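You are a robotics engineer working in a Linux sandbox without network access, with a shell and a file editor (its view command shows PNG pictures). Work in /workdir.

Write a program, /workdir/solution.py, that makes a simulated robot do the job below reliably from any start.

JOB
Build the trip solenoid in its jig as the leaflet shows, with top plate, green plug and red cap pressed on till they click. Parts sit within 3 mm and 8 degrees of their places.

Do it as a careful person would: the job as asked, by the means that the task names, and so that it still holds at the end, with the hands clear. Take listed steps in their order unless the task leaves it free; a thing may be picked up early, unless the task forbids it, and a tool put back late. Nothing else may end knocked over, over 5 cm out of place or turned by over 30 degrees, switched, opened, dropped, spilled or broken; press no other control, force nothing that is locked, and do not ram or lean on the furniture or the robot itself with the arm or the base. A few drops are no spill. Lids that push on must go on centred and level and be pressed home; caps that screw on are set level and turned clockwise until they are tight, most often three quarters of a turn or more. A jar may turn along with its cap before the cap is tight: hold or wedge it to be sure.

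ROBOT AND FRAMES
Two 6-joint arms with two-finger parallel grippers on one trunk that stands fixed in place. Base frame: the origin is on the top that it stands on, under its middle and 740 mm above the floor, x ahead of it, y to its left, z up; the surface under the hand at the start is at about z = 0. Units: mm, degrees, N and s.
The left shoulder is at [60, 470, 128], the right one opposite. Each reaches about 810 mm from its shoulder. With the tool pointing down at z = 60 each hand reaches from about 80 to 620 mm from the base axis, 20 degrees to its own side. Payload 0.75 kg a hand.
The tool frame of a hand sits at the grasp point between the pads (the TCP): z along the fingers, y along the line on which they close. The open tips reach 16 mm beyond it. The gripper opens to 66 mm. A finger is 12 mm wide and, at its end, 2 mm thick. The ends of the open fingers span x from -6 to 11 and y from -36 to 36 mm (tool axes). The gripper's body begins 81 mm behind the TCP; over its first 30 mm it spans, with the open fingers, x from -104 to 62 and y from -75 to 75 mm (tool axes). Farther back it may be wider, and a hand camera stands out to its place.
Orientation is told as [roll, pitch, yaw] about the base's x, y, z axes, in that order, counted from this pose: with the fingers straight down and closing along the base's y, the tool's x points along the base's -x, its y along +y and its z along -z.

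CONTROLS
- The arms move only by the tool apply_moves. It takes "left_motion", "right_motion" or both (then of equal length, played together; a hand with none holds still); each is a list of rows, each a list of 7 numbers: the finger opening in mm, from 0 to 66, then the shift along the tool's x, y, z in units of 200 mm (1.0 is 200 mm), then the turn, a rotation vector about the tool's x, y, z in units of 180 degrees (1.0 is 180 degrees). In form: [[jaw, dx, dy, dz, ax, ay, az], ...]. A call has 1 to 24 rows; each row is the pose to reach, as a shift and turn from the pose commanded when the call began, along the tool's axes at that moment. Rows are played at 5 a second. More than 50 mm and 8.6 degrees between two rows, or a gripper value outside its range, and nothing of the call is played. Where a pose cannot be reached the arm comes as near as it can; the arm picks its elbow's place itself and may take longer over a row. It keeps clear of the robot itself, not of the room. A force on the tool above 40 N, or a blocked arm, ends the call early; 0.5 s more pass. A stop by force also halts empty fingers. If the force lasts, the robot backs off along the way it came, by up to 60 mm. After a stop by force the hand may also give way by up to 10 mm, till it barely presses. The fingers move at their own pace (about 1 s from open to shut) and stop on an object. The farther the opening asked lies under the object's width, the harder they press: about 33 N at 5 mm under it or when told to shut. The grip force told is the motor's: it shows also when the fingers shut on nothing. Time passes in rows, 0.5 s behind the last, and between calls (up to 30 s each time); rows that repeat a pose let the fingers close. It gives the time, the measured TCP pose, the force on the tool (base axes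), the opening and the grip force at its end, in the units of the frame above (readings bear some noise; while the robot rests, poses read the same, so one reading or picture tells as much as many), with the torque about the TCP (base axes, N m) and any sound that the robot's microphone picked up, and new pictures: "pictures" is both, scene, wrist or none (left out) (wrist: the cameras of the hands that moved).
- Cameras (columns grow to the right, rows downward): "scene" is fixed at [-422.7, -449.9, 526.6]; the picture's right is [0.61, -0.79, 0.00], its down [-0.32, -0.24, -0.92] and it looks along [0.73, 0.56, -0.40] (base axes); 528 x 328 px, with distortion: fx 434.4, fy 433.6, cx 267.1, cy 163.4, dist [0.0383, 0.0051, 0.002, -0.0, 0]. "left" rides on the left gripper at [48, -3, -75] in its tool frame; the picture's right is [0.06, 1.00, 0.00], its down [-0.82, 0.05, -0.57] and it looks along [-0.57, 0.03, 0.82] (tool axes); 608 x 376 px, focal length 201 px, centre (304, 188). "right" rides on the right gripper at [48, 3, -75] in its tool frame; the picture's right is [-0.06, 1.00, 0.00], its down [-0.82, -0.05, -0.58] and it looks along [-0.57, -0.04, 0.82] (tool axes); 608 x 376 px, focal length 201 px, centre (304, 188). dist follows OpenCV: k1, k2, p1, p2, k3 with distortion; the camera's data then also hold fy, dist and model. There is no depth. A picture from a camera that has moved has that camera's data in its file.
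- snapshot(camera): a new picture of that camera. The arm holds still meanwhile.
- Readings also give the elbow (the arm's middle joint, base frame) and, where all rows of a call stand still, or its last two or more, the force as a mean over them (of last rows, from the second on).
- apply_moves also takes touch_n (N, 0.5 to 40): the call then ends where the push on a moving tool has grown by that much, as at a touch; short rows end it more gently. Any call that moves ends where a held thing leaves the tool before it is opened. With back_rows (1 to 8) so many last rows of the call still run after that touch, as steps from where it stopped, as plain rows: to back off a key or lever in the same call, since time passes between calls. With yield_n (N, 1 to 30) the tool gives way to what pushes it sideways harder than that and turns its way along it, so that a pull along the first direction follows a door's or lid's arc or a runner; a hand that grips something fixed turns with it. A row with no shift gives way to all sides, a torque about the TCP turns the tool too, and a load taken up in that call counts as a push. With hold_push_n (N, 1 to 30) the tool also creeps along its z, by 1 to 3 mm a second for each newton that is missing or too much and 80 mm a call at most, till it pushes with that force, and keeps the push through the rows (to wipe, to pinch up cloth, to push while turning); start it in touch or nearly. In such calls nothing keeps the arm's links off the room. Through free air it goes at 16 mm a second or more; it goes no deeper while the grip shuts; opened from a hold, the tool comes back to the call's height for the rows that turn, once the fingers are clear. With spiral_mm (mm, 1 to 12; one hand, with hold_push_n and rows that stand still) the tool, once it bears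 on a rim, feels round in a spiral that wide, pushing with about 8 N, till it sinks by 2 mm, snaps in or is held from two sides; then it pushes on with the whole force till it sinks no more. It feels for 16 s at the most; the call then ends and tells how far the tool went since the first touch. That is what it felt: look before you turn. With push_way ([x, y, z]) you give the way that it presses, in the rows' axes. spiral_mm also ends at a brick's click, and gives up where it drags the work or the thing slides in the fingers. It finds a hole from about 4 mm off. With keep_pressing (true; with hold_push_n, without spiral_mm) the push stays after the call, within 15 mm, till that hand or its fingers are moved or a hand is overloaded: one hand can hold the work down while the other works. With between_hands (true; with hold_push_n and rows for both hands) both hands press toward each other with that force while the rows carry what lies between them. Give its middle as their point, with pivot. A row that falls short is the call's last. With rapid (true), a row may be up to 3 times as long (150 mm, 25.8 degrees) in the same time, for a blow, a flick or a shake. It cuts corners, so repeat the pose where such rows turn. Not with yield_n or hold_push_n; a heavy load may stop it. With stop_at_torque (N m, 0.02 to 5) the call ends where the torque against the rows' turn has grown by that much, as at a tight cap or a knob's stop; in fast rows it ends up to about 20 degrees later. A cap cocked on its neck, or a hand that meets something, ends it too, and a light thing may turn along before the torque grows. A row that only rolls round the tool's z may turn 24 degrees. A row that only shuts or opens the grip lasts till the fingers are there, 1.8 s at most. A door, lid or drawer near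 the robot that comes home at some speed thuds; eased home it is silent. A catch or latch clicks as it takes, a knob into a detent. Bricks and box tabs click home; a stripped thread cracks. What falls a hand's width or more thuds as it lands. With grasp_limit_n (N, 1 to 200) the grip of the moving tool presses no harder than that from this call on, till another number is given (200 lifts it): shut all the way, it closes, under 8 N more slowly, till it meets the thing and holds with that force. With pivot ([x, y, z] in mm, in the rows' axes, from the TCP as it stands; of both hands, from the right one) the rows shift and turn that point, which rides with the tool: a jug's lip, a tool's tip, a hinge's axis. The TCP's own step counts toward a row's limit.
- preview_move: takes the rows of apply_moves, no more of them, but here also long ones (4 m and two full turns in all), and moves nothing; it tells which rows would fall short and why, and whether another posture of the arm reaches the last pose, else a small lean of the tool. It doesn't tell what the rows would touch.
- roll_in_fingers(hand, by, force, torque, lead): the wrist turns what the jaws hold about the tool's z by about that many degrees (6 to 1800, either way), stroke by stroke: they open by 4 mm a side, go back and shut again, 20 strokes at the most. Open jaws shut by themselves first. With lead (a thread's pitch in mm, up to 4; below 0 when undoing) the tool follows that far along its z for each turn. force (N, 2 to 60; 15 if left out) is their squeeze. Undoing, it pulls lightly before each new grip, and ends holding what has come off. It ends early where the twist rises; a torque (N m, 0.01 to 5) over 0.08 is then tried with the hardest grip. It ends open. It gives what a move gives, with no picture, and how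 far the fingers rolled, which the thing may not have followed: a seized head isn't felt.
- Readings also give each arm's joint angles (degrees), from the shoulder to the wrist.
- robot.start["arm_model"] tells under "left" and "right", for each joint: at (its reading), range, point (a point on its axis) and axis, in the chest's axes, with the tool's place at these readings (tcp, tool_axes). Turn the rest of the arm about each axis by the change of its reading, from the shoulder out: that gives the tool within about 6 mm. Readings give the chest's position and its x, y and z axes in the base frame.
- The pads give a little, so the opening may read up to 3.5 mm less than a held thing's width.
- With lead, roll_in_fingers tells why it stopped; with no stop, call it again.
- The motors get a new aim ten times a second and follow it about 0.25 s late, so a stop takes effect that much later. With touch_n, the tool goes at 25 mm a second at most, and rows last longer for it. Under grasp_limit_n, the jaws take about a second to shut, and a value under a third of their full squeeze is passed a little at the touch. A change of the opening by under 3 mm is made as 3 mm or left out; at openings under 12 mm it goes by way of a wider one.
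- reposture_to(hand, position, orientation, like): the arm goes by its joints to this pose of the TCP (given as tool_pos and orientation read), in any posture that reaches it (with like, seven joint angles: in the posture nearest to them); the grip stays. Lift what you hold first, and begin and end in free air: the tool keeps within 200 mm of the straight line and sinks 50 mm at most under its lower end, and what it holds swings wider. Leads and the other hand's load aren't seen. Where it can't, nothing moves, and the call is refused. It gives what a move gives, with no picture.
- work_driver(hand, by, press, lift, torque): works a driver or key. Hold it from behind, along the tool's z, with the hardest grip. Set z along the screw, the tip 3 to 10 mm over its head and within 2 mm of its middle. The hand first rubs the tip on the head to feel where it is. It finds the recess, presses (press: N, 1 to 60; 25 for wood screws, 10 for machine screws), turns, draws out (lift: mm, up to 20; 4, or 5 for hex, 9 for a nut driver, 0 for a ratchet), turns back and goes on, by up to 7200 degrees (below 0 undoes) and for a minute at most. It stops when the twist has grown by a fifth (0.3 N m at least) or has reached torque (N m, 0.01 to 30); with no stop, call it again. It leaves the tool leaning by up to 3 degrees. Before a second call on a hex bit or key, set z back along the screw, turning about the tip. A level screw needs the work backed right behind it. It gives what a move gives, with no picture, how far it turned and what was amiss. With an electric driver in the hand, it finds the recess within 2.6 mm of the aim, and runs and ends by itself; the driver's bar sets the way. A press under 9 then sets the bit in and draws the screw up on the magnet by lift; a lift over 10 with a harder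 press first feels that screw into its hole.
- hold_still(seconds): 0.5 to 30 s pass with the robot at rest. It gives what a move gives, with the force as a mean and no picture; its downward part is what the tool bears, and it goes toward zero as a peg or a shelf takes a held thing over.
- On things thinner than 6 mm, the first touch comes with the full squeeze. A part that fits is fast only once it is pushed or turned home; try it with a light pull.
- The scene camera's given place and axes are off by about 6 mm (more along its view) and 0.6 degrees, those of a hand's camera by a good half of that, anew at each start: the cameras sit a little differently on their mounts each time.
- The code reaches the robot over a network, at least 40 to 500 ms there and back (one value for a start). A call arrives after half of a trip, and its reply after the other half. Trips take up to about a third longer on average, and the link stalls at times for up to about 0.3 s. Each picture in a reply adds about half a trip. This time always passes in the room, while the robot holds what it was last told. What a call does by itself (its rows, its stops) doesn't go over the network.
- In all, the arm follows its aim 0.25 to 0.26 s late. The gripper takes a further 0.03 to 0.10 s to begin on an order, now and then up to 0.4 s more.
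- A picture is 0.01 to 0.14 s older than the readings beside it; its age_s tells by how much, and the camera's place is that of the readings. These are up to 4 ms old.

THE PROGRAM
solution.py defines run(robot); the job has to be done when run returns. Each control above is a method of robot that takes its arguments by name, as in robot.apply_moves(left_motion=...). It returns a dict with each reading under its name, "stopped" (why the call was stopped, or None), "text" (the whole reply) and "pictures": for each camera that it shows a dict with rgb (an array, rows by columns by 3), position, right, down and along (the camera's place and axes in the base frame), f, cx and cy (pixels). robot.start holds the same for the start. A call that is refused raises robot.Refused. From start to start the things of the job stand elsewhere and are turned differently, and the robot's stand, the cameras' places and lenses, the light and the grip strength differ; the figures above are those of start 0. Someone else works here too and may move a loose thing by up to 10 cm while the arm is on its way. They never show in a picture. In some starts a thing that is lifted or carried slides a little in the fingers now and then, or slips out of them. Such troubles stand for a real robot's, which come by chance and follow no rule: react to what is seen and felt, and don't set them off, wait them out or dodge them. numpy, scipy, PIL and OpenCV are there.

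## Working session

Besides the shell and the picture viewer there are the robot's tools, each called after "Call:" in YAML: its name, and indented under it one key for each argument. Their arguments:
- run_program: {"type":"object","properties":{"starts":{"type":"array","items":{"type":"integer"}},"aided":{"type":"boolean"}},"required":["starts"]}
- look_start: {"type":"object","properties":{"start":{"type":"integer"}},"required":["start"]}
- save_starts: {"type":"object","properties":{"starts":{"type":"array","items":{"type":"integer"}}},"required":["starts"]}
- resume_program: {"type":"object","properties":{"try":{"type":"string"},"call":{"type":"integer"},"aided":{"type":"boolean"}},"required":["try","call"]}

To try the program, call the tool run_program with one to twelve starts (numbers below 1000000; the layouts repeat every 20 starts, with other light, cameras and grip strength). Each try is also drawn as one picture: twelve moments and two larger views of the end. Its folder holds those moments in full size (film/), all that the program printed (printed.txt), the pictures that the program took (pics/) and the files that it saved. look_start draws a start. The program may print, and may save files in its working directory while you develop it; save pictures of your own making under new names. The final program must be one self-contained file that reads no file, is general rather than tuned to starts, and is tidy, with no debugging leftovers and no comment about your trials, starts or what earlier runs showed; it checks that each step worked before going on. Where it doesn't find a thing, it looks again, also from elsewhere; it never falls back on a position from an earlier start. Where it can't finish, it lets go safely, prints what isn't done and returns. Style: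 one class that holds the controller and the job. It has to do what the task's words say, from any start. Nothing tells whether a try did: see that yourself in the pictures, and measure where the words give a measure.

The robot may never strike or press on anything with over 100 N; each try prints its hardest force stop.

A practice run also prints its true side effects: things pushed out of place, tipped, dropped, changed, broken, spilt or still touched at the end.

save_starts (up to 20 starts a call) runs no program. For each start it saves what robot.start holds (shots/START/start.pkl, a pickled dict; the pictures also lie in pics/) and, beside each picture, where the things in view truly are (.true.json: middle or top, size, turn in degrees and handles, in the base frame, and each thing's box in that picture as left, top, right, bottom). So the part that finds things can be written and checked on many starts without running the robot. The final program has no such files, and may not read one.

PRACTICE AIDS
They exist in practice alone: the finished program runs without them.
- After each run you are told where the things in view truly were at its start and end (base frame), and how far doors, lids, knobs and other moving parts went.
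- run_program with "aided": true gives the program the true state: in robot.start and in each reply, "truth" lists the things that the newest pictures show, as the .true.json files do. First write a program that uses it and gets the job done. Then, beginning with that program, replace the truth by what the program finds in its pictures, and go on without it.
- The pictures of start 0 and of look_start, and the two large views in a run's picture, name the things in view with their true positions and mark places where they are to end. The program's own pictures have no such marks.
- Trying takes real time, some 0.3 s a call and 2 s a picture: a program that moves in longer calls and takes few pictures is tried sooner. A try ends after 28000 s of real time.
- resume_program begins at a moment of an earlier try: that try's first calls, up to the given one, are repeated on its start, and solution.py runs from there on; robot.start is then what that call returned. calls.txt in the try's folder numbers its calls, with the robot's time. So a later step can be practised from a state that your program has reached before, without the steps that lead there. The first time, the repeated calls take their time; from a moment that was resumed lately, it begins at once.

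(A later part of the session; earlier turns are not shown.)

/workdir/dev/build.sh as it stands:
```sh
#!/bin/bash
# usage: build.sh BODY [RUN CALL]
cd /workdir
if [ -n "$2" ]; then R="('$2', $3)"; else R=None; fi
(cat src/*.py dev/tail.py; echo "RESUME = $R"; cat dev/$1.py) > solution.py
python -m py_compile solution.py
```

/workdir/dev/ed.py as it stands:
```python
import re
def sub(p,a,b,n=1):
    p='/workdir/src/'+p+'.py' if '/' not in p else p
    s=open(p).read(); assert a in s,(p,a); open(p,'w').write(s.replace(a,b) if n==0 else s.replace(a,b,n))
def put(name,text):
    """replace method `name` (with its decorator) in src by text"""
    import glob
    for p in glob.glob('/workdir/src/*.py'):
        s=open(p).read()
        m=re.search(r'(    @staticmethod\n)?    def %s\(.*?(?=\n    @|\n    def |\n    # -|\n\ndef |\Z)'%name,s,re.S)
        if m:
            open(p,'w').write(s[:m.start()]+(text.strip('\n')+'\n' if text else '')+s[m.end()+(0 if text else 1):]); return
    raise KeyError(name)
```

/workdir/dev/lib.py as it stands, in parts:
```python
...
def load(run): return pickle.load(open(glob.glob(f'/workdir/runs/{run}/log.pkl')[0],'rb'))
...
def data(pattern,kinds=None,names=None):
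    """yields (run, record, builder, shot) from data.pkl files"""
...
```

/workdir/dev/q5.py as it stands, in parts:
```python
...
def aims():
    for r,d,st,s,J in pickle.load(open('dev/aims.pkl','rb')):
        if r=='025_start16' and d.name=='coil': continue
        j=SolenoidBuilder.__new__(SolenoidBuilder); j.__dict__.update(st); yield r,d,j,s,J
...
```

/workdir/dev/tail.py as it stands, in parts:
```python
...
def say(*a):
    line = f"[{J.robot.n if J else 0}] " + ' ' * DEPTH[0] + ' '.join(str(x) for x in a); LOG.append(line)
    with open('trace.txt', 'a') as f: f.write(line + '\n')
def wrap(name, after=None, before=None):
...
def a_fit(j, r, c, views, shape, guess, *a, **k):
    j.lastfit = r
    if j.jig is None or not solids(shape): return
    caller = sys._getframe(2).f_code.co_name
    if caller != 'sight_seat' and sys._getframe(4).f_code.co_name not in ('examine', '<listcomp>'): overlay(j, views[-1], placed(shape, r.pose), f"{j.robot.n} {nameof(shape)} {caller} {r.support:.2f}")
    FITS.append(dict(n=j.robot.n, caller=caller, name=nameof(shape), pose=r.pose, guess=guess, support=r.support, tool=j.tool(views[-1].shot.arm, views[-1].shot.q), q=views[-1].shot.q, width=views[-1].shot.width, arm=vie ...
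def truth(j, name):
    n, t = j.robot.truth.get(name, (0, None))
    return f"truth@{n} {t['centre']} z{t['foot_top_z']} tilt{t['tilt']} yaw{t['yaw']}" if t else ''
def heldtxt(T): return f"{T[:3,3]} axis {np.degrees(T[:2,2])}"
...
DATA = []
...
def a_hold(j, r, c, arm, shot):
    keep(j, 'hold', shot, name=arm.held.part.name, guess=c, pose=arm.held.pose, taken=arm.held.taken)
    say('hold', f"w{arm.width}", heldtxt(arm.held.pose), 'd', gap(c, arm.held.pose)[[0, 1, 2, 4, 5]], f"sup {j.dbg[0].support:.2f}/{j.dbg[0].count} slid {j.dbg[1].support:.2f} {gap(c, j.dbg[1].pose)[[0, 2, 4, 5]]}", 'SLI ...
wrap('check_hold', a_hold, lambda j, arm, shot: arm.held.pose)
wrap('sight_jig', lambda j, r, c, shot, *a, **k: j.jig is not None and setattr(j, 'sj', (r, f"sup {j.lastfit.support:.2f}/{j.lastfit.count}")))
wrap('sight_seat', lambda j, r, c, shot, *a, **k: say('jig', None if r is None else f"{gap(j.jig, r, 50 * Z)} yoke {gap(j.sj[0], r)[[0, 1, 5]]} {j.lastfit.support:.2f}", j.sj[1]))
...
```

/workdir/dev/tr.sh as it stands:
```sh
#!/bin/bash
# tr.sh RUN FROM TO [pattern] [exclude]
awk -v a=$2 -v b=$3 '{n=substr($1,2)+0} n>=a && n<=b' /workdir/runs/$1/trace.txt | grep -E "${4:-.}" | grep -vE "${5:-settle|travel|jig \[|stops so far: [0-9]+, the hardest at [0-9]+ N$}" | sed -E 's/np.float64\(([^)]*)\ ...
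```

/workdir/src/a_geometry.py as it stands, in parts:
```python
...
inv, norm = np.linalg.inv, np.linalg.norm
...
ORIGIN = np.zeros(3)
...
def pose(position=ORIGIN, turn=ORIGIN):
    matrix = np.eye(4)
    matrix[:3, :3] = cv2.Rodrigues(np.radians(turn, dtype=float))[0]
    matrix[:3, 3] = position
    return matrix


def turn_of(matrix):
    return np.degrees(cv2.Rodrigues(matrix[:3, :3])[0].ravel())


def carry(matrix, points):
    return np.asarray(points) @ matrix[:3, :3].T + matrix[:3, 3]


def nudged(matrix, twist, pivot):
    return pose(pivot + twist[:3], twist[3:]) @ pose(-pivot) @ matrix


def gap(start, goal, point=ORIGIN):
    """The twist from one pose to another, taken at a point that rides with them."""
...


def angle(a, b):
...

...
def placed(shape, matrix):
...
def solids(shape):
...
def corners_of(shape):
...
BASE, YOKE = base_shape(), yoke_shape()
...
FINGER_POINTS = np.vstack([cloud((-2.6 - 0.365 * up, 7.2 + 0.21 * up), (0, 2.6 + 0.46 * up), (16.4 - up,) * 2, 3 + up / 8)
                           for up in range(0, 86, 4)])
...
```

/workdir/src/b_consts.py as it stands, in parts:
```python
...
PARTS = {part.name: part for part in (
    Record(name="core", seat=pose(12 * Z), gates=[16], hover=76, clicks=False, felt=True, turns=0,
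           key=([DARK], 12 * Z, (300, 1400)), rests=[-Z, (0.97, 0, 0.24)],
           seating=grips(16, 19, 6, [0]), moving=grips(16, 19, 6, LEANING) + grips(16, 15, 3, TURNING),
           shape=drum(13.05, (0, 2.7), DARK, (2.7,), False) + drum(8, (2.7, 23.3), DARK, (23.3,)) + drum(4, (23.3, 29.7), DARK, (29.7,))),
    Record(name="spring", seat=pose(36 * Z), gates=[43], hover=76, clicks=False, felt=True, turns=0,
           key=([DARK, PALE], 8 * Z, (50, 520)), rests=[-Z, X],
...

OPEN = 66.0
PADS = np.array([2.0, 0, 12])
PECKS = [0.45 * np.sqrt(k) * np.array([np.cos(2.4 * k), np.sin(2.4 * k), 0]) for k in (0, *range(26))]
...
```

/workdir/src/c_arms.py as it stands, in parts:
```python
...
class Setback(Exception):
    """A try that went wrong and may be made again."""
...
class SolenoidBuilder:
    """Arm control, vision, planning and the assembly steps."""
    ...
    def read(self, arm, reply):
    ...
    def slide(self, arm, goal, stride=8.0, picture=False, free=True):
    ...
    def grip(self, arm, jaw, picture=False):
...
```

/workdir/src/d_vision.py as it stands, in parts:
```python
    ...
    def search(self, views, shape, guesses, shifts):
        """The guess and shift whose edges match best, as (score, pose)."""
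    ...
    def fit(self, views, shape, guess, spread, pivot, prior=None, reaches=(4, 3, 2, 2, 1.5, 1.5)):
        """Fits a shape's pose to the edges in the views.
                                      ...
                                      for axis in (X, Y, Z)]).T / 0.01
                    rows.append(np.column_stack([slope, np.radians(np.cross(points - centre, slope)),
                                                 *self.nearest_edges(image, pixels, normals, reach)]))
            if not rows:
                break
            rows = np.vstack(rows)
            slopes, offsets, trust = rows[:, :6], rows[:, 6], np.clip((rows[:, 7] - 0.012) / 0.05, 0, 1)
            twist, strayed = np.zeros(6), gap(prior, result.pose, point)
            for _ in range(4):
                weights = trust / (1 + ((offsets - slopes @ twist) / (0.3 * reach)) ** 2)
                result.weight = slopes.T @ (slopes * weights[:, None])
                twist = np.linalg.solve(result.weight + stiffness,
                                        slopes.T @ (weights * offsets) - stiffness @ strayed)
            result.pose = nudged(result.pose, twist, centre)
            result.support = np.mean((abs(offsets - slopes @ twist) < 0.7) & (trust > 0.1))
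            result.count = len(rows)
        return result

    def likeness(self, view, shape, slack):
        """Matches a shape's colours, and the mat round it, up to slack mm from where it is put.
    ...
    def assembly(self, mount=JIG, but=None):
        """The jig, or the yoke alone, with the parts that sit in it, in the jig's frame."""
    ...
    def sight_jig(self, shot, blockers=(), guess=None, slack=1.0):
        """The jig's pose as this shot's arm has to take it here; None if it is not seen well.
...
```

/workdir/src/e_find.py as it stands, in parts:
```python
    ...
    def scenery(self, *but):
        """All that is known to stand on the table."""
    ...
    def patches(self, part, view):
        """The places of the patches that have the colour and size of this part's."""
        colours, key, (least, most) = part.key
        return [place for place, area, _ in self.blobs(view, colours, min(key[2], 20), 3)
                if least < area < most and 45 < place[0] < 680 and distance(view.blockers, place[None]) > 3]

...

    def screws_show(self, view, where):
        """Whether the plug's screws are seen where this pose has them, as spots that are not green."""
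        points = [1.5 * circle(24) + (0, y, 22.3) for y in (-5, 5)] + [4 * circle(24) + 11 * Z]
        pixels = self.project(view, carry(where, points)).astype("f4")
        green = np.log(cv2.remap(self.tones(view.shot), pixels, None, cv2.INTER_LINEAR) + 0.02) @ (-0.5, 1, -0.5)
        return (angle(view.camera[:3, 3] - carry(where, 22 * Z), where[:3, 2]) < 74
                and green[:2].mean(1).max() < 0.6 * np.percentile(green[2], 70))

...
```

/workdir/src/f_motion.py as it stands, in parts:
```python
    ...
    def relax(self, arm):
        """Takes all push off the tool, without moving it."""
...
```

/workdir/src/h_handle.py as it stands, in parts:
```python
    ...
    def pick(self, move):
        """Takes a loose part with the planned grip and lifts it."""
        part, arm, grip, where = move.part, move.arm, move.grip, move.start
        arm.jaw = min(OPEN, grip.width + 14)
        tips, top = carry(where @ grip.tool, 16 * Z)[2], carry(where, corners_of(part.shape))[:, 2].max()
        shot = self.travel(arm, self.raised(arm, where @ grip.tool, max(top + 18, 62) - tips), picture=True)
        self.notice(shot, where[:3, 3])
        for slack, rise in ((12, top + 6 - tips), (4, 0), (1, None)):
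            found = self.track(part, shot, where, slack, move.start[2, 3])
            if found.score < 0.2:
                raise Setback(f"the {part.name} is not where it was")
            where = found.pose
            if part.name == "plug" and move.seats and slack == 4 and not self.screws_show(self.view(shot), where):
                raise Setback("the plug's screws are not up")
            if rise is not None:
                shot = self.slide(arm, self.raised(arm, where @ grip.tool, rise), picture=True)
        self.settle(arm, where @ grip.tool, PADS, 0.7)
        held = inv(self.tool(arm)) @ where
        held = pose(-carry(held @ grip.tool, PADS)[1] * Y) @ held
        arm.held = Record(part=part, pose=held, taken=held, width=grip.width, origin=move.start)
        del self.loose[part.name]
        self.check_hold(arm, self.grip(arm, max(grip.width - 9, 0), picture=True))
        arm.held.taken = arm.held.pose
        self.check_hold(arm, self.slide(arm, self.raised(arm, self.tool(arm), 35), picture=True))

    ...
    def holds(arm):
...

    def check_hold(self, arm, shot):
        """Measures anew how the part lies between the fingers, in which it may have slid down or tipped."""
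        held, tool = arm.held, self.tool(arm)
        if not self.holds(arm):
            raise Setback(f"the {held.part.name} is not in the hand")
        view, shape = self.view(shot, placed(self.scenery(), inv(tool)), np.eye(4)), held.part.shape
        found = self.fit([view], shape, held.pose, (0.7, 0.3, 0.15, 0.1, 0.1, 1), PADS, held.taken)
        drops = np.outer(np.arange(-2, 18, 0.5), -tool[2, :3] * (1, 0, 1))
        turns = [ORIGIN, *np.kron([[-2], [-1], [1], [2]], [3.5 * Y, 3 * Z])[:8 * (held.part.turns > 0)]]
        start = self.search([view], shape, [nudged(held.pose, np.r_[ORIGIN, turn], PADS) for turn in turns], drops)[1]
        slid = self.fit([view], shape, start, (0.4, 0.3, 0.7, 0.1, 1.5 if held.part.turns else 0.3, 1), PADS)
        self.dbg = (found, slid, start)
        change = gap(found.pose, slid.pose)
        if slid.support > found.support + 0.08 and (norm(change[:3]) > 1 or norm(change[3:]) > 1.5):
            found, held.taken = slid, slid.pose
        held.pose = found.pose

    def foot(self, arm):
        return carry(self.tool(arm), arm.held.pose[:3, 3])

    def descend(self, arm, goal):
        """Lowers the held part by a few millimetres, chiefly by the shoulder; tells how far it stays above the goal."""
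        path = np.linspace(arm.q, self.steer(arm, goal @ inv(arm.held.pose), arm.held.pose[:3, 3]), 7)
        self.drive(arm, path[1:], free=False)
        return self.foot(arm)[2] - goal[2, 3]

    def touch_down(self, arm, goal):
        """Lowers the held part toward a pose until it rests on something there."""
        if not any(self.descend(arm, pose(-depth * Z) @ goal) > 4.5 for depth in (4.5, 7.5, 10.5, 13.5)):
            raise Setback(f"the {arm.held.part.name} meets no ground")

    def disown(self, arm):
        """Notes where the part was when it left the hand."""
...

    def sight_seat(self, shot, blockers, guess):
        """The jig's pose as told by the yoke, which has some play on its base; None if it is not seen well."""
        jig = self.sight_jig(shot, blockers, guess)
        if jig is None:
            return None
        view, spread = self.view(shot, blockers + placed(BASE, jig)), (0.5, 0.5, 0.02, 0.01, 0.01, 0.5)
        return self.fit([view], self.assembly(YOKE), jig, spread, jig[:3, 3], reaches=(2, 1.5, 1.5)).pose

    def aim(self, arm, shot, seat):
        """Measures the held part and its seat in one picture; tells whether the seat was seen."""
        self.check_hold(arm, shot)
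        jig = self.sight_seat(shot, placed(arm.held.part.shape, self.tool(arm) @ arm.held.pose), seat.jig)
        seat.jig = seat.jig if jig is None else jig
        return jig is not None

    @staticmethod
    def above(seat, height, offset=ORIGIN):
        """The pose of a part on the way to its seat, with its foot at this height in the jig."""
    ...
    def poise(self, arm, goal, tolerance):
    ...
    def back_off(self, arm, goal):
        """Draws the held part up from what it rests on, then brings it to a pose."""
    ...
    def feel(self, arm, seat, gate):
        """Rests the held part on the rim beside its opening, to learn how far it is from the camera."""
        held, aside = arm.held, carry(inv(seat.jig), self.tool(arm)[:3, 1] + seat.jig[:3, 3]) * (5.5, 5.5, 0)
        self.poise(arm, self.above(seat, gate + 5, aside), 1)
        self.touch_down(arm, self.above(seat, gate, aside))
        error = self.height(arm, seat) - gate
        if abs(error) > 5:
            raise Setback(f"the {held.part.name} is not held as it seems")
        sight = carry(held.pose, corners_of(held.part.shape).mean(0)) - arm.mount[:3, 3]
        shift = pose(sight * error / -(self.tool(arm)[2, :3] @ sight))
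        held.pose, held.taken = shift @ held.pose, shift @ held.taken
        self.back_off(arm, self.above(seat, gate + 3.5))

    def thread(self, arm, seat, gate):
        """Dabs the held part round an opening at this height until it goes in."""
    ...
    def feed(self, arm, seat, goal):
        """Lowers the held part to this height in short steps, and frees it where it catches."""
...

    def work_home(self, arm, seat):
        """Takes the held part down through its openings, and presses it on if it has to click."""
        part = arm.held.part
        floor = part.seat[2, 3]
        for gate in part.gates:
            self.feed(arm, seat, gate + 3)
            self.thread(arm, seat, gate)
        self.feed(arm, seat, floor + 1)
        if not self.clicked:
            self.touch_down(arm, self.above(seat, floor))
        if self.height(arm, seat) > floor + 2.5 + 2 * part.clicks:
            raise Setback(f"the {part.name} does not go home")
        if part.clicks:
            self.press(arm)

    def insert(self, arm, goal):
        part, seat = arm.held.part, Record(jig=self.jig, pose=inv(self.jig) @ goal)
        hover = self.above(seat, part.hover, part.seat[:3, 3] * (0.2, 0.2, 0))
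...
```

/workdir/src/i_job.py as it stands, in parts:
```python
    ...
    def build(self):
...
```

```bash
cd /workdir && W=210 dev/tr.sh 025_start13 110 129 'hold|track'; grep -h SLID runs/025_start*/trace.txt | sed -E 's/ +/ /g' | cut -c1-200
```

```text
[112] track coil [278.03 211.93 -0.42] moved [-3.08 0.88 -0.47 -3.46] score 0.75 sup 0.83/391 truth@112 [286, 210, 24] z[0, 48] tilt0 yaw86.0
[113] track coil [278.07 212.14 -0.15] moved [0.04 0.2 0.27 0.04] score 0.78 sup 0.86/366 truth@113 [286, 210, 24] z[0, 48] tilt0 yaw86.0
[114] track coil [278.24 212.21 -0.02] moved [0.17 0.08 0.13 0.04] score 0.72 sup 0.80/361 truth@114 [286, 210, 24] z[0, 48] tilt0 yaw86.0
[117] hold w38.6 [0.57 0.14 45.44] axis [0.8 -0.23] d [0.03 0.02 0.17 -0.04 -0.03] sup 0.80/347 slid 0.81 [-0.07 0.33 -0.09 0.03] truth@117 [286, 210, 24] z[0, 48] tilt0 yaw86.0
[118] hold w38.6 [0.55 0.16 45.52] axis [0.8 -0.23] d [-0.02 0.01 0.08 0. 0.04] sup 0.87/348 slid 0.87 [-0.05 0.17 0.02 0.05] truth@118 [286, 210, 59] z[35, 83] tilt0 yaw86.0
[120] hold w38.6 [2.89 0.32 44.3 ] axis [-2.4 -0.31] d [2.34 0.17 -1.22 3.2 0.81] sup 0.35/348 slid 0.68 [2.34 -1.22 3.2 0.81] SLID truth@120 [242, 102, 103] z[77, 129] tilt4 yaw-90.0
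[123] hold w38.6 [2.92 0.39 44.25] axis [-2.4 -0.36] d [0.02 0.07 -0.05 -0.01 -0.04] sup 0.64/368 slid 0.65 [0.08 -0.16 0. -0.09] truth@123 [242, 99, 101] z[76, 127] tilt2 yaw-89.0
[129] hold w38.6 [2.9 0.4 44.27] axis [-2.37 -0.38] d [-0.02 0. 0.02 -0.03 0.18] sup 0.57/328 slid 0.59 [-0.31 0.02 -0.38 0.13] truth@129 [242, 99, 80] z[55, 105] tilt2 yaw-89.0
[274] hold w21.2 [ 8.86 0.14 24.57] axis [-25.74 -0.3 ] d [ 0.69 0.03 -0.64 1.5 -0.27] sup 0.53/108 slid 0.75 [ 0.69 -0.64 1.5 -0.27] SLID truth@274 [263.0, 97.0, 67.0] z[56.0, 78.0] tilt1 yaw90.0
[71] hold w12.2 [ 2.96 0.11 35.72] axis [-0.07 -0.32] d [-0.02 0.04 13.43 -0.01 0.01] sup 0.56/82 slid 0.66 [-0.02 13.43 -0.01 0.01] SLID truth@71 [350.0, 100.0, 52.0] z[44.0, 60.0] tilt0 yaw-113.0
[291] hold w21.2 [ 7.35 0.1 24.41] axis [-22.5 -0.04] d [-0.21 0.04 -0.48 -1.7 -0.52] sup 0.76/108 slid 0.86 [-0.21 -0.48 -1.7 -0.52] SLID truth@291 [227.0, -120.0, 11.0] z[0.0, 22.0] tilt0 yaw31.0
[293] hold w21.2 [ 7.93 0.08 23.7 ] axis [-24.02 0.08] d [ 0.61 -0.03 -0.68 1.66 -0.05] sup 0.75/108 slid 0.95 [ 0.61 -0.68 1.66 -0.05] SLID truth@293 [312.0, -48.0, 62.0] z[50.0, 73.0] tilt2 yaw89.0
[120] hold w38.6 [ 2.89 0.32 44.3 ] axis [-2.4 -0.31] d [ 2.34 0.17 -1.22 3.2 0.81] sup 0.35/348 slid 0.68 [ 2.34 -1.22 3.2 0.81] SLID truth@120 [242.0, 102.0, 103.0] z[77.0, 129.0] tilt4 yaw-90.0
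[196] hold w25.2 [ 2.05 -0.11 28.42] axis [-0.61 0.04] d [-0.09 -0.05 2.84 0.34 4.04] sup 0.45/269 slid 0.90 [-0.09 2.84 0.34 4.04] SLID truth@196 [350.0, -101.0, 115.0] z[107.0, 124.0] tilt1 yaw-95.0
[251] hold w20.8 [-7.01 -0.02 24.08] axis [38.05 0.01] d [-0.28 0.03 -0.71 -1.67 -0.07] sup 0.80/101 slid 0.89 [-0.28 -0.71 -1.67 -0.07] SLID truth@251 [284.0, 25.0, 39.0] z[32.0, 45.0] tilt90 yaw-60.
[253] hold w20.8 [-6.86 -0.03 21.98] axis [43.06 0.03] d [ 0.15 -0.01 -2.09 -7.11 0.02] sup 0.36/102 slid 0.54 [ 0.15 -2.09 -7.11 0.02] SLID truth@253 [245.0, 101.0, 68.0] z[56.0, 79.0] tilt5 yaw150.0
[272] hold w21.3 [ 7.58 -0.12 23.46] axis [-22.23 -0.17] d [-0.16 -0.15 -0.25 -1.6 0.07] sup 0.85/108 slid 0.95 [-0.16 -0.25 -1.6 0.07] SLID truth@272 [246.0, 104.0, 11.0] z[0.0, 22.0] tilt0 yaw150.0
[281] hold w21.3 [ 7.84 0.03 23.37] axis [-23.76 -0.23] d [ 0.6 0.13 -0.59 1.66 0. ] sup 0.69/108 slid 0.86 [ 0.6 -0.59 1.66 0. ] SLID truth@281 [319.0, -100.0, 55.0] z[43.0, 66.0] tilt2 yaw90.0
[296] hold w18.7 [ 1.68 -0.02 27.71] axis [0.09 0.03] d [ 0.03 0.04 3.09 -0.02 -0. ] sup 0.74/119 slid 0.89 [ 0.03 3.09 -0.02 -0. ] SLID truth@296 [351.0, -103.0, 114.0] z[105.0, 123.0] tilt1 yaw87.0
[85] hold w13.0 [ 2.09 -0.19 23.33] axis [0.25 0.17] d [-0.1 0.04 1.23 -0.04 -0. ] sup 0.46/93 slid 0.56 [-0.1 1.23 -0.04 -0. ] SLID truth@85 [226.0, 65.0, 35.0] z[26.0, 43.0] tilt2 yaw-14.0
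[250] hold w21.1 [13.71 -0.18 21.31] axis [-48.42 0.3 ] d [ 1.91 -0.1 -0.46 7.32 -0.13] sup 0.61/107 slid 0.81 [ 1.91 -0.46 7.32 -0.13] SLID truth@250 [225.0, -120.0, 68.0] z[57.0, 79.0] tilt1 yaw-120
[282] hold w21.1 [ 8.4 -0.15 25.08] axis [-24.66 0.63] d [ 0.72 -0.08 -0.67 1.34 -0.23] sup 0.56/106 slid 0.69 [ 0.72 -0.67 1.34 -0.23] SLID truth@282 [269.0, 0.0, 55.0] z[43.0, 66.0] tilt2 yaw-91.0
[441] hold w16.8 [ 0.54 -0.04 21.92] axis [-0.19 0.29] d [-0.39 0.05 -2.54 0.04 -0.01] sup 0.14/93 slid 0.26 [-0.39 -2.54 0.04 -0.01] SLID truth@441 [497.0, -191.0, 88.0] z[78.0, 97.0] tilt3 yaw-15.0
[602] hold w19.1 [ 0.65 0.04 25.03] axis [ 0.28 -0.08] d [ 0.52 -0. -1.25 -0.01 -0. ] sup 0.56/126 slid 0.71 [ 0.52 -1.25 -0.01 -0. ] SLID truth@602 [299.0, -2.0, 114.0] z[105.0, 123.0] tilt0 yaw164.0
[722] hold w18.9 [ 1.45 0.03 24.78] axis [-0.34 -0.12] d [ 0.5 0.06 -1.07 0.04 -0.01] sup 0.64/123 slid 0.83 [ 0.5 -1.07 0.04 -0.01] SLID truth@722 [299.0, -1.0, 114.0] z[105.0, 123.0] tilt0 yaw120.0
[108] hold w38.5 [ 3.97 0.35 43.99] axis [-2.44 -0.32] d [ 1.93 0.07 -0.3 2.5 -0.04] sup 0.38/353 slid 0.57 [ 1.93 -0.3 2.5 -0.04] SLID truth@108 [351.0, 108.0, 101.0] z[75.0, 127.0] tilt3 yaw-179.0
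[154] hold w38.1 [-0.94 0.72 61.45] axis [ 5.49 -0.35] d [-3.99 0.34 17.48 -7.93 0.42] sup 0.16/310 slid 0.41 [-3.99 17.48 -7.93 0.42] SLID truth@154 [350.0, 115.0, 88.0] z[49.0, 127.0] tilt51 yaw-179
[170] hold w38.1 [-5.95 0.36 71.78] axis [ 9.79 -0.32] d [-5.01 -0.37 10.33 -4.34 0.1 ] sup 0.20/317 slid 0.36 [-5.01 10.33 -4.34 0.1 ] SLID truth@170 [402.0, 448.0, 124.0] z[86.0, 163.0] tilt53 yaw46
[190] hold w38.1 [-10.5 -0.05 75.39] axis [13.78 -0.28] d [-5.03 -0.26 3.57 -4.07 0.16] sup 0.33/308 slid 0.44 [-5.03 3.57 -4.07 0.16] SLID truth@190 [401.0, 450.0, 131.0] z[93.0, 170.0] tilt55 yaw45.
[262] hold w38.1 [-4.25 0.24 83.67] axis [ 6.86 -0.28] d [ 6.43 0.04 8.27 7.03 -0.14] sup 0.21/307 slid 0.31 [ 6.43 8.27 7.03 -0.14] SLID truth@262 [399.0, 450.0, 127.0] z[89.0, 165.0] tilt40 yaw46.0
[181] hold w25.3 [ 1.17 -0.08 30.37] axis [-0.19 -0.3 ] d [ 0.09 -0.23 3.91 0.26 -4.17] sup 0.42/272 slid 0.85 [ 0.09 3.91 0.26 -4.17] SLID truth@181 [247.0, 52.0, 113.0] z[104.0, 121.0] tilt1 yaw95.0
[261] hold w21.1 [14.85 0.07 19.11] axis [-48.39 -0.26] d [ 2.2 0.05 -1.39 6.97 0.17] sup 0.65/107 slid 0.77 [ 2.2 -1.39 6.97 0.17] SLID truth@261 [239.0, -77.0, 33.0] z[26.0, 39.0] tilt90 yaw-91.0
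[275] hold w20.9 [ 9. 0.11 28.7 ] axis [-24.74 -0.3 ] d [ 1.15 -0.05 2.34 0.62 -0.26] sup 0.50/105 slid 0.92 [ 1.15 2.34 0.62 -0.26] SLID truth@275 [251.0, -81.0, 43.0] z[31.0, 54.0] tilt1 yaw91.0
[282] hold w20.9 [10.12 0.11 29.93] axis [-26.64 -0.33] d [ 0.9 -0.02 -0.87 2.11 0.01] sup 0.59/95 slid 0.89 [ 0.9 -0.87 2.11 0.01] SLID truth@282 [220.0, 49.0, 53.0] z[42.0, 64.0] tilt2 yaw90.0
[312] hold w18.9 [ 0.71 -0.06 24.18] axis [0.14 0.12] d [ 0.52 0.02 -1.19 0. -0. ] sup 0.76/125 slid 0.85 [ 0.52 -1.19 0. -0. ] SLID truth@312 [252.0, 49.0, 113.0] z[104.0, 122.0] tilt0 yaw-56.0
[53] hold w12.8 [ 2.25 -0.3 25.66] axis [-0.35 -0.09] d [-0. -0.17 2.82 -0.05 -0.01] sup 0.47/90 slid 0.58 [-0. 2.82 -0.05 -0.01] SLID truth@53 [250.0, -101.0, 85.0] z[77.0, 93.0] tilt1 yaw171.0
[220] hold w21.2 [-10.73 -0.18 10.11] axis [53.65 0.17] d [-0.65 -0.15 1.28 -0.3 0.14] sup 0.72/107 slid 0.85 [-0.65 1.28 -0.3 0.14] SLID truth@220 [174.0, -339.0, 42.0] z[35.0, 49.0] tilt90 yaw-1.0
[261] hold w21.2 [ 7.56 -0.04 23.9 ] axis [-21.5 -0.1] d [-0.62 -0. 0.29 -2.83 0.24] sup 0.79/108 slid 0.87 [-0.62 0.29 -2.83 0.24] SLID truth@261 [243.0, 101.0, 41.0] z[30.0, 52.0] tilt0 yaw120.0
[267] hold w21.2 [ 8.1 -0.11 24.25] axis [-25.22 -0.08] d [ 1.14 -0.06 -0.94 4.07 -0.23] sup 0.48/106 slid 0.83 [ 1.14 -0.94 4.07 -0.23] SLID truth@267 [220.0, -100.0, 54.0] z[42.0, 65.0] tilt4 yaw90.
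[35] hold w18.9 [ 1.66 0.04 25.21] axis [-0.24 -0.2 ] d [-0.22 -0.01 1.19 -0. 0. ] sup 0.76/121 slid 0.85 [-0.22 1.19 -0. 0. ] SLID truth@35 [286.0, 231.0, 66.0] z[56.0, 75.0] tilt1 yaw61.0
[203] hold w21.3 [-3.7 -0.1 23.56] axis [35.23 0.08] d [ 1.46 -0.09 -1.08 2.06 0.09] sup 0.74/104 slid 0.83 [ 1.46 -1.08 2.06 0.09] SLID truth@203 [265.0, 310.0, 69.0] z[58.0, 81.0] tilt2 yaw-179.0
[226] hold w21.3 [ 8.19 -0.12 24.31] axis [-25.76 0.09] d [ 0.7 -0.04 -0.66 1.66 -0.11] sup 0.47/107 slid 0.64 [ 0.7 -0.66 1.66 -0.11] SLID truth@226 [220.0, 49.0, 55.0] z[44.0, 67.0] tilt1 yaw-89.0
[300] hold w21.0 [12.84 -0.04 19.78] axis [-47.79 0.14] d [ 1.19 -0.02 -2.03 6.23 -0.07] sup 0.72/107 slid 0.82 [ 1.19 -2.03 6.23 -0.07] SLID truth@300 [303.0, 237.0, 7.0] z[0.0, 13.0] tilt90 yaw91.0
[234] hold w21.2 [14.3 -0.02 21.15] axis [-48.74 0.22] d [ 2.41 0.08 -0.24 8.37 0.05] sup 0.46/107 slid 0.69 [ 2.41 -0.24 8.37 0.05] SLID truth@234 [231.0, -39.0, 62.0] z[51.0, 73.0] tilt0 yaw-120.0
```

```bash
cd /workdir && cat > dev/q7.py <<'E'
exec(open('/workdir/dev/q5.py').read())
R=collections.defaultdict(list)
for r,d,j,s,J in aims():
    tool=j.tool(s.arm,s.q); P=tool@d.pose; t=d.truth[d.name]
    yaw=np.degrees(np.arctan2(-tool[1,0],-tool[0,0])); H=pose(turn=-yaw*Z)
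    R[d.name].append((r,angle(P[:3,2],Z),t['tilt']))
    if d.name=='coil' and r.startswith('025'):
        view=j.view(s,placed(j.scenery(),inv(tool)),np.eye(4))
        f=j.fit([view],PARTS['coil'].shape,d.pose,(1,1,1,3,3,1),PADS)
        print(r,d.n,f'yaw {yaw:4.0f} est',np.degrees(carry(H,P[:3,2])[:2]),'free',np.degrees(carry(H,(tool@f.pose)[:3,2])[:2]),'true',t['tilt'],t['foot_top_z'][1]-t['foot_top_z'][0], 'hdr',carry(H,-P[:3,0])[1].round())
for n,v in R.items(): print(n,np.mean([x[1] for x in v]).round(2),np.mean([x[2] for x in v]).round(2),np.bincount([min(x[2],6) for x in v]))
E
python dev/q7.py 0
```

```text
025_start10 85 yaw   90 est [-0.26 -0.52] free [ 0.04 -0.36] true 1 49.0 hdr 1.0
025_start10 91 yaw   90 est [-0.46 -0.52] free [-0.2  -0.37] true 1 49.0 hdr 1.0
025_start10 98 yaw   90 est [-0.02 -0.69] free [ 0.2  -0.55] true 1 49.0 hdr 1.0
025_start10 105 yaw   90 est [-0.16 -0.69] free [-0.02 -0.63] true 1 49.0 hdr 1.0
025_start12 133 yaw   90 est [-0.44 -0.28] free [-0.33 -0.47] true 1 49.0 hdr 1.0
025_start12 140 yaw   90 est [0.56 0.36] free [0.62 0.16] true 1 49.0 hdr 1.0
025_start12 145 yaw   90 est [0.03 0.55] free [0.05 0.35] true 0 48.0 hdr 1.0
025_start12 148 yaw   90 est [-0.04  0.68] free [0.18 0.48] true 0 48.0 hdr 1.0
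025_start13 120 yaw  -90 est [3.83 0.14] free [ 3.83 -2.19] true 4 52.0 hdr -1.0
025_start13 123 yaw  -89 est [ 0.33 -0.06] free [ 0.35 -2.35] true 2 51.0 hdr -1.0
025_start13 129 yaw  -89 est [ 0.22 -0.  ] free [ 0.19 -2.28] true 2 50.0 hdr -1.0
025_start13 133 yaw  -89 est [0.67 0.19] free [ 0.8  -2.12] true 2 50.0 hdr -1.0
025_start13 140 yaw  -89 est [-0.26 -0.68] free [ 0.12 -3.19] true 3 51.0 hdr -1.0
025_start14 121 yaw   90 est [-0.42 -0.21] free [-0.46 -0.27] true 0 49.0 hdr 1.0
025_start14 126 yaw   90 est [-0.41 -0.13] free [-0.44 -0.21] true 0 48.0 hdr 1.0
025_start14 131 yaw   90 est [-0.3  -0.22] free [-0.22  2.68] true 3 51.0 hdr 1.0
025_start14 142 yaw   89 est [-0.53 -0.09] free [-0.41  2.77] true 3 52.0 hdr 1.0
025_start14 151 yaw   89 est [-0.35 -0.22] free [-0.14  2.68] true 3 52.0 hdr 1.0
025_start15 120 yaw  -90 est [1.05 0.12] free [1.1 0.2] true 2 50.0 hdr -1.0
025_start15 123 yaw  -90 est [-0.24 -0.3 ] free [-0.15 -0.22] true 0 48.0 hdr -1.0
025_start15 132 yaw  -90 est [-0.35 -0.61] free [-0.22 -0.56] true 0 48.0 hdr -1.0
025_start15 138 yaw  -90 est [-0.75 -0.41] free [-0.53 -0.37] true 0 48.0 hdr -1.0
025_start17 129 yaw  -90 est [0.19 0.33] free [0.22 0.38] true 1 49.0 hdr -1.0
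025_start17 132 yaw  -90 est [0.38 0.44] free [0.39 0.47] true 1 49.0 hdr -1.0
025_start17 136 yaw  -90 est [ 0.4  -0.06] free [ 0.44 -0.03] true 1 49.0 hdr -1.0
025_start17 142 yaw  -90 est [ 0.01 -0.07] free [0.07 0.05] true 0 48.0 hdr -1.0
025_start19 127 yaw   90 est [-0.38  0.03] free [-0.41 -0.17] true 0 48.0 hdr 1.0
025_start19 133 yaw   90 est [ 0.31 -0.15] free [ 0.27 -0.32] true 1 49.0 hdr 1.0
025_start19 137 yaw   90 est [ 0.43 -0.15] free [ 0.4  -0.31] true 1 48.0 hdr 1.0
025_start19 144 yaw   90 est [-0.17 -0.14] free [-0.15 -0.38] true 0 49.0 hdr 1.0
025_start4 98 yaw  -90 est [0.88 0.22] free [1.12 0.11] true 1 49.0 hdr -1.0
025_start4 100 yaw  -91 est [0.28 0.06] free [ 0.54 -0.1 ] true 1 48.0 hdr -1.0
025_start4 104 yaw  -90 est [0.55 0.13] free [0.67 0.02] true 1 48.0 hdr -1.0
025_start4 111 yaw  -90 est [0.27 0.86] free [0.55 0.79] true 1 49.0 hdr -1.0
025_start8 84 yaw  -90 est [ 0.12 -0.27] free [ 0.   -0.38] true 0 48.0 hdr -1.0
025_start8 90 yaw  -90 est [ 0.42 -0.1 ] free [ 0.29 -0.26] true 0 49.0 hdr -1.0
025_start8 95 yaw  -90 est [-0.89 -0.22] free [-1.03 -0.42] true 1 49.0 hdr -1.0
025_start8 100 yaw  -90 est [-0.97 -0.4 ] free [-1.01 -0.57] true 1 49.0 hdr -1.0
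025_start9 78 yaw  -90 est [0.45 0.01] free [0.57 0.1 ] true 1 49.0 hdr -1.0
025_start9 83 yaw  -90 est [0.67 0.48] free [0.8  0.57] true 1 50.0 hdr -1.0
025_start9 92 yaw  -90 est [-0.57 -0.26] free [-0.4  -0.17] true 0 48.0 hdr -1.0
025_start9 106 yaw  -90 est [ 0.75 -1.16] free [ 1.01 -1.09] true 1 50.0 hdr -1.0
core 0.41 0.44 [20 16]
spring 0.43 11.78 [17 19  1  0  0  0  3]
coil 0.63 1.13 [17 37  5  5  2  0  1]
plunger 0.65 0.67 [12 20  1]
plate 0.87 0.92 [14 43  9]
plug 1.16 0.94 [14 24  8  0  1]
cap 0.46 0.55 [16 16  1]
```

```bash
cd /workdir && cat > dev/q8.py <<'E'
exec(open('/workdir/dev/q5.py').read())
R=collections.defaultdict(list)
for r,d,j,s,J in aims():
    tool=j.tool(s.arm,s.q); P=tool@d.pose; t=d.truth[d.name]
    if t['tilt']>8: continue
    view=j.view(s,placed(j.scenery(),inv(tool)),np.eye(4))
    row=[t['tilt'],angle(P[:3,2],Z)]; G=[]
    for sp in (.4,1,3):
        f=j.fit([view],PARTS[d.name].shape,d.pose,(.7,.3,.3,sp,sp,1),PADS)
        row.append(angle((tool@f.pose)[:3,2],Z)); G.append(gap(d.pose,f.pose)[3:5])
    R[d.name].append(row+list(G[1]))
for n,v in R.items():
    v=np.array(v); print(n,'rms err fixed/.4/1/3',np.sqrt(((v[:,1:5]-v[:,:1])**2).mean(0)),'tilt change mean',v[:,5:].mean(0),'sd',v[:,5:].std(0))
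E
python dev/q8.py 0
```

```text
core rms err fixed/.4/1/3 [0.48 0.46 0.44 0.59] tilt change mean [-0.02  0.07] sd [0.18 0.24]
spring rms err fixed/.4/1/3 [0.55 0.53 0.53 1.59] tilt change mean [-0.01  0.02] sd [0.18 0.39]
coil rms err fixed/.4/1/3 [1.09 0.72 0.42 0.42] tilt change mean [-0.03  0.18] sd [1.11 0.5 ]
plunger rms err fixed/.4/1/3 [0.37 0.35 0.37 0.38] tilt change mean [-0.06  0.15] sd [0.24 0.2 ]
plate rms err fixed/.4/1/3 [0.53 0.52 0.57 0.65] tilt change mean [-0.1  -0.02] sd [0.25 0.4 ]
plug rms err fixed/.4/1/3 [0.75 0.77 0.98 2.69] tilt change mean [-0.03  0.44] sd [0.14 0.47]
cap rms err fixed/.4/1/3 [0.5  0.46 0.45 0.58] tilt change mean [-0.07  0.32] sd [0.22 0.27]
```

```bash
cd /workdir && n=$(grep "THREAD plunger 64" runs/025_start8/trace.txt | head -1 | sed 's/\[\([0-9]*\).*/\1/'); W=230 dev/tr.sh 025_start8 $((n-75)) $((n+3)) 'descend|THREAD|jig|hold|feed|INJ|FEEL' 'settle' | sed -E 's/ slid .*truth/ truth/' | cut -c1-150; python - <<'E'
import pickle
D=pickle.load(open('/workdir/runs/025_start8/data.pkl','rb'))[0]
for d in D:
    if d['kind']=='hold' and d['name']=='plunger': print(d['n'],{k:v['centre'] for k,v in d['truth'].items() if k in('yoke','coil','plunger')})
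E
```

```text
[123] descend 66.3 to 59.0 short 5.1 xy [0.31 1.04 -0.66 -0.21 -0.09] F [2.9 6. 5.1]
[129] FEEL plunger [-0.32 -0.03 0.63]
[135] hold w8.8 [1.34 0.05 49. ] axis [0.06 -0.03] d [-0.03 -0.04 -0.02 0.02 0. ] sup 0.84/121 truth@135 [302, 0, 90] z[66, 114] tilt0 yaw26.0
[135] jig [0.8 0.48 -0.76 -0.31 0.46 -0.42] yoke [0.01 -0.1 -0.36] 0.70 sup 0.74/1257
[137] descend 66.0 to 58.2 short 4.5 xy [0.23 0.56 0.05 -0.44 -0.1 ] F [4.8 7.5 2.4]
[140] descend 65.6 to 58.2 short 4.5 xy [0.49 0.68 -0.04 -0.39 0.2 ] F [1.8 4.7 0.7]
[146] descend 64.9 to 58.2 short 4.4 xy [0.5 0.25 -0.08 -0.26 0.1 ] F [1.1 0.9 -2.3]
[152] hold w8.8 [1.34 0.03 49. ] axis [0.07 -0.02] d [-0. -0.01 0. -0. 0. ] sup 0.81/121 truth@152 [301, 0, 91] z[67, 115] tilt1 yaw26.0
[152] jig [0.7 0.57 -0.55 -0.29 0.28 -0.5 ] yoke [0.03 -0.13 -0.43] 0.71 sup 0.75/1242
[153] descend 66.7 to 58.4 short 5.6 xy [0.26 0.42 -0.31 0.14 0.17] F [-5.5 -9.6 -4.4]
[157] descend 65.0 to 58.4 short 3.2 xy [0.21 -0.62 -0.55 -0.07 0.08] F [2.8 6.8 -0.3]
[158] descend 61.6 to 55.4 short 5.8 xy [0.53 0.29 -0.33 -0.08 0.08] F [-5.3 -9.2 -5.7]
[161] descend 65.2 to 58.5 short 5.9 xy [-0.17 0.87 -0.04 0.22 0.07] F [2.6 3.2 -0.5]
[164] hold w8.8 [1.28 0.06 49.01] axis [0.08 -0.03] d [-0.06 0.02 0.01 -0.01 -0. ] sup 0.79/121 truth@164 [302, 0, 90] z[66, 114] tilt1 yaw26.0
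[164] jig [0.86 0.79 -0.66 -0.85 0.54 -0.36] yoke [0.04 -0.14 -0.39] 0.70 sup 0.73/1243
[168] descend 67.4 to 58.3 short 5.7 xy [0.04 1.02 0.42 -0.66 0.05] F [-1.9 -3.6 -3.4]
[171] descend 66.0 to 58.3 short 4.7 xy [0.02 0.43 0.33 -0.61 0.05] F [-2.8 -6. -5.2]
[178] descend 67.6 to 58.4 short 5.2 xy [-0.02 0.29 -0.09 -0.94 -0.14] F [-5.6 -9.7 -4.8]
[182] hold w8.8 [1.38 0.01 48.99] axis [0.06 -0.02] d [0.1 -0.04 -0.02 0.02 0.01] sup 0.84/122 truth@182 [302, 1, 91] z[66, 115] tilt1 yaw26.0
[182] jig [0.74 0.59 -0.67 -0.22 0.15 -0.54] yoke [0.05 -0.12 -0.44] 0.74 sup 0.75/1268
[183] descend 65.8 to 58.3 short 5.4 xy [0.75 1.49 -0.41 -0.98 0.02] F [1.5 3. -0.1]
[186] descend 66.6 to 58.3 short 5.7 xy [0.69 1.2 -0.63 -0.16 -0.08] F [-5.6 -10.8 -5.1]
[193] descend 66.6 to 58.3 short -0.6 xy [0.19 0.59 -2.82 0.06 -0.05] F [0.4 1.9 -2.4]
[193] THREAD plunger 64 at 58.4 calls 64
[194] feed 53 at 52.0 calls 1 [0.46 -0.04 -0.04 0.08 -0.19] F [7.7 14.5 7. ]
[195] descend 51.3 to 46.8 short 4.5 xy [0.88 1.05 0.18 0.06 0.11] F [-0.1 1.1 0.3]
[196] descend 51.3 to 43.8 short 7.4 xy [0.94 1.18 0.1 0.11 0.11] F [0.6 1.5 2.6]
115 {'coil': [292.0, 0.0, 40.0], 'plunger': [134.0, -150.0, 24.0], 'yoke': [292.0, 0.0, 41.0]}
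116 {'coil': [292.0, 0.0, 40.0], 'plunger': [134.0, -149.0, 61.0], 'yoke': [292.0, 0.0, 41.0]}
117 {'coil': [292.0, 0.0, 40.0], 'plunger': [300.0, -1.0, 107.0], 'yoke': [292.0, 0.0, 41.0]}
135 {'coil': [292.0, 0.0, 40.0], 'plunger': [302.0, 0.0, 90.0], 'yoke': [292.0, 0.0, 41.0]}
152 {'coil': [292.0, 0.0, 40.0], 'plunger': [301.0, 0.0, 91.0], 'yoke': [292.0, 0.0, 41.0]}
164 {'coil': [292.0, 1.0, 40.0], 'plunger': [302.0, 0.0, 90.0], 'yoke': [292.0, 0.0, 41.0]}
182 {'coil': [292.0, 0.0, 40.0], 'plunger': [302.0, 1.0, 91.0], 'yoke': [292.0, 0.0, 41.0]}
```

```bash
cd /workdir && cp -r src dev/src_ctx6 && cat > /tmp/e.py <<'E'
import sys; sys.path.insert(0,'/workdir/dev')
from ed import *
sub('e_find','45 < place[0] < 680','-40 < place[0] < 680')
sub('b_consts','seat=pose(36 * Z), gates=[43]','seat=pose(35.6 * Z), gates=[41.8]')
sub('b_consts','OPEN = 66.0\n','FREE_TOPS = ("plug", "cap")  # the parts that fingertips can press on from above\nOPEN = 66.0\n')
sub('e_find','''    def screws_show(self''','''    def check_turn(self, part, shot, where):
        """Makes sure that a standing part does not match better when it is turned about its axis."""
        view = self.view(shot, self.scenery(part.name))
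        turned = [where @ pose(turn=turn * Z) for turn in range(0, 360 // part.turns, 30)]
        scores = [self.likeness(view, placed(solids(part.shape), other), 1.5)[0] for other in turned]
        if max(scores) > scores[0] + 0.08:
            self.loose[part.name], self.subject = turned[np.argmax(scores)], None
            raise Setback(f"the {part.name} is turned otherwise")

    def screws_show(self''')
sub('h_handle','''            where = found.pose
            if part.name == "plug"''','''            where = found.pose
            if slack == 12 and part.turns and where[2, 2] > 0.9:
                self.check_turn(part, shot, where)
            if part.name == "plug"''')
put('check_hold','''
    def check_hold(self, arm, shot):
        """Measures anew how the part lies between the fingers; gives the view from the tool and the fit."""
        held = arm.held
        if not self.holds(arm):
            raise Setback(f"the {held.part.name} is not in the hand")
        view = self.view(shot, placed(self.scenery(), inv(self.tool(arm))), np.eye(4))
        found = self.fit([view], held.part.shape, held.pose, (0.7, 0.3, 0.15, 0.8, 0.8, 1), PADS, held.taken)
        held.pose = found.pose
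        return view, found

    def check_slide(self, arm, shot):
        """Measures the hold, and allows for the part having slid down or tipped in it."""
        held, (view, found) = arm.held, self.check_hold(arm, shot)
        drops = np.outer(np.arange(-2, 7.5, 0.5), -self.tool(arm)[2, :3] * (1, 0, 1))
        turns = [ORIGIN, *np.kron([[-2], [-1], [1], [2]], [3.5 * Y, 3 * Z])[:8 * (held.part.turns > 0)]]
        guesses = [nudged(held.pose, np.r_[ORIGIN, turn], PADS) for turn in turns]
        slid = self.fit([view], held.part.shape, self.search([view], held.part.shape, guesses, drops)[1],
                        (0.4, 0.3, 0.7, 0.8, 1.5 if held.part.turns else 0.8, 1), PADS)
        change = gap(found.pose, slid.pose)
        if (slid.support - found.support > max(0.08, 0.28 * (1 - found.support))
                and (norm(change[:3]) > 1 or norm(change[3:]) > 1.5)):
            held.pose = held.taken = slid.pose
''')
put('touch_down','''
    def touch_down(self, arm, goal):
        """Lowers the held part toward a pose, and on past it, until it rests on something."""
        if not any(self.descend(arm, pose(-depth * Z) @ goal) > 4.5 for depth in np.arange(4.5, 50, 3)):
            raise Setback(f"the {arm.held.part.name} meets no ground")
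''')
put('sight_seat','''
    def sight_seat(self, shot, blockers, guess):
        """The jig's pose as told by the yoke, which has some play on its base; None if it is not seen well.

        The jig is taken to be level, since the calibrated arm knows its tilt better than a picture does.
        """
        jig = self.sight_jig(shot, blockers, guess)
        if jig is None:
            return None
        middle = carry(jig, 30 * Z)
        jig = self.fit([self.view(shot, blockers)], self.assembly(), pose(middle - 30 * Z, turn_of(jig) * Z),
                       (5, 5, 5, 0.03, 0.03, 1.2), middle, reaches=(2, 2, 1.5, 1.5)).pose
        return self.fit([self.view(shot, blockers + placed(BASE, jig))], self.assembly(YOKE), jig,
                        (0.5, 0.5, 0.02, 0.01, 0.01, 0.5), jig[:3, 3], reaches=(2, 1.5, 1.5)).pose
''')
sub('h_handle','''tells whether the seat was seen."""
        self.check_hold(arm, shot)''','''tells whether the seat was seen."""
        self.check_slide(arm, shot)''')
sub('h_handle','if abs(error) > 5:','if abs(error) > 7:')
put('press','''
    def press(self, arm, seat):
        """Sets the part on its seat. If it has to click, pushes ever harder until it does or the fingers slide."""
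        part, floor = arm.held.part, seat.pose[2, 3]
        if not self.clicked:
            self.touch_down(arm, self.above(seat, floor))
        rest, height = arm.q, self.height(arm, seat)
        if height > floor + 2.5 + 2 * part.clicks:
            raise Setback(f"the {part.name} does not go home")
        for force in range(10, 38, 3) if part.clicks else ():
            if self.clicked or (part.name in FREE_TOPS and self.height(arm, seat) < height - 4):
                break
            self.lean(arm, rest, arm.held.pose[:3, 3], force)

    def shift_to_top(self, arm, seat):
        """Lets go of a part that stands on its catch, and shuts the fingers over its top.

        From here on the part counts as riding just under the fingertips.
        """
        held = arm.held
        self.relax(arm)
        self.grip(arm, held.width + 8)
        rise = corners_of(held.part.shape)[:, 2].max() - carry(inv(held.pose), FINGER_POINTS)[:, 2].min()
        held.pose = held.pose @ pose(-rise * Z)
        self.back_off(arm, self.above(seat, seat.pose[2, 3] + 10))
        self.grip(arm, 0)
        self.poise(arm, self.above(seat, seat.pose[2, 3] + 6), 0.8)
''')
put('work_home','''
    def work_home(self, arm, seat):
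        """Takes the held part down through its openings and onto its seat."""
        for gate in arm.held.part.gates:
            self.feed(arm, seat, gate + 3)
            self.thread(arm, seat, gate)
        self.feed(arm, seat, seat.pose[2, 3] + 1)
        self.press(arm, seat)

    @staticmethod
    def insist(step, arm, seat):
        """Makes a step, and makes it again if the force limit has stopped it."""
        for _ in range(4):
            with suppress(Overload):
                return step(arm, seat)
        raise Setback(f"the {arm.held.part.name} meets too much force")
''')
sub('h_handle','''        for _ in range(4):
            with suppress(Overload):
                self.work_home(arm, seat)
                break
        else:
            raise Setback(f"the {part.name} meets too much force")
        if part.clicks:
''','''        self.insist(self.work_home, arm, seat)
        if part.name in FREE_TOPS and not self.clicked:
            self.shift_to_top(arm, seat)
            self.insist(self.press, arm, seat)
        if part.clicks:
            if not self.clicked:
                raise Setback(f"the {part.name} does not click")
''')
sub('/workdir/dev/tail.py','''[[0, 1, 2, 4, 5]], f"sup {j.dbg[0].support:.2f}/{j.dbg[0].count} slid {j.dbg[1].support:.2f} {gap(c, j.dbg[1].pose)[[0, 2, 4, 5]]}", 'SLID' * (j.dbg[1].pose is arm.held.pose), truth''',''', f"sup {r[1].support:.2f}/{r[1].count}", truth''')
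sub('/workdir/dev/tail.py','''wrap('sight_jig',''','''def a_slide(j, r, c, arm, shot):
    DATA[-1]['pose'] = arm.held.pose
    if j.lastfit.pose is arm.held.pose: say('SLID', heldtxt(arm.held.pose), 'd', gap(c, arm.held.pose), f"sup {j.lastfit.support:.2f}")
wrap('check_slide', a_slide, lambda j, arm, shot: arm.held.pose); wrap('shift_to_top', lambda j, *a: say('THUMB'))
wrap('sight_jig',''')
E
python /tmp/e.py && cat > dev/body_thumb.py <<'E'
_lean = SolenoidBuilder.lean
def lean(self, arm, rest, point, force):
    if arm.jaw > 0 and arm.held.part.name == 'plug': return
    _lean(self, arm, rest, point, force)
SolenoidBuilder.lean = lean
def body(j):
    j.build()
E
dev/build.sh body1 025_start15 291; grep -n STATE runs/025_start{15,10}/trace.txt
```

```text
runs/025_start15/trace.txt:8:[23] STATE core 23 t 66.2
runs/025_start15/trace.txt:64:[77] STATE spring 77 t 211.3
runs/025_start15/trace.txt:96:[112] STATE coil 112 t 282.4
runs/025_start15/trace.txt:131:[146] STATE plunger 146 t 349.9
runs/025_start15/trace.txt:159:[175] STATE plate 175 t 408.3
runs/025_start15/trace.txt:199:[220] STATE plug 220 t 486.7
runs/025_start15/trace.txt:261:[291] STATE cap 291 t 658.0
runs/025_start10/trace.txt:8:[23] STATE core 23 t 69.5
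runs/025_start10/trace.txt:38:[57] STATE spring 57 t 143.8
runs/025_start10/trace.txt:65:[76] STATE coil 76 t 187.7
runs/025_start10/trace.txt:102:[112] STATE plunger 112 t 254.7
runs/025_start10/trace.txt:129:[135] STATE plate 135 t 304.3
runs/025_start10/trace.txt:193:[212] STATE plug 212 t 432.0
runs/025_start10/trace.txt:272:[295] STATE cap 295 t 662.3
```

Call:
resume_program:
  try: "025_start15"
  call: 291
  aided: true

```text
start 15: the program ran to its end; ended at 761 s after 53 calls; force stops 0; side effects: none; picture: runs/026_start15/film.png
truly, at the start (base frame, mm): iron core middle [106.0, -14.0, 16.0], turned -18.0 degrees; return spring middle [227.0, 64.0, 8.0], turned -14.0 degrees; solenoid coil middle [303.0, 205.0, 24.0], turned 76.0 degrees; solenoid plunger middle [385.0, -168.0, 24.0], turned 13.0 degrees; top plate middle [193.0, -108.0, 8.0], turned 5.0 degrees; terminal plug middle [293.0, 89.0, 7.0], turned 104.0 degrees; striker cap middle [490.0, -197.0, 9.0], turned -16.0 degrees; leaflet middle [509.0, 108.0, 133.0], turned -82.0 degrees; solenoid yoke middle [292.0, 0.0, 41.0], turned -90.0 degrees
truly, at the end (base frame, mm): solenoid coil middle [291.0, 0.0, 40.0], turned -89.0 degrees; solenoid plunger middle [300.0, 0.0, 76.0], turned 27.0 degrees; top plate middle [300.0, 0.0, 73.0], turned -90.0 degrees; terminal plug middle [270.0, -1.0, 43.0], turned -91.0 degrees; striker cap middle [300.0, 0.0, 99.0], turned 115.0 degrees; leaflet middle [509.0, 108.0, 133.0], turned -82.0 degrees
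The solenoid is built.
calls 344 t 760.5 cpu 1 seated ['core', 'spring', 'coil', 'plunger', 'plate', 'plug', 'cap']
```

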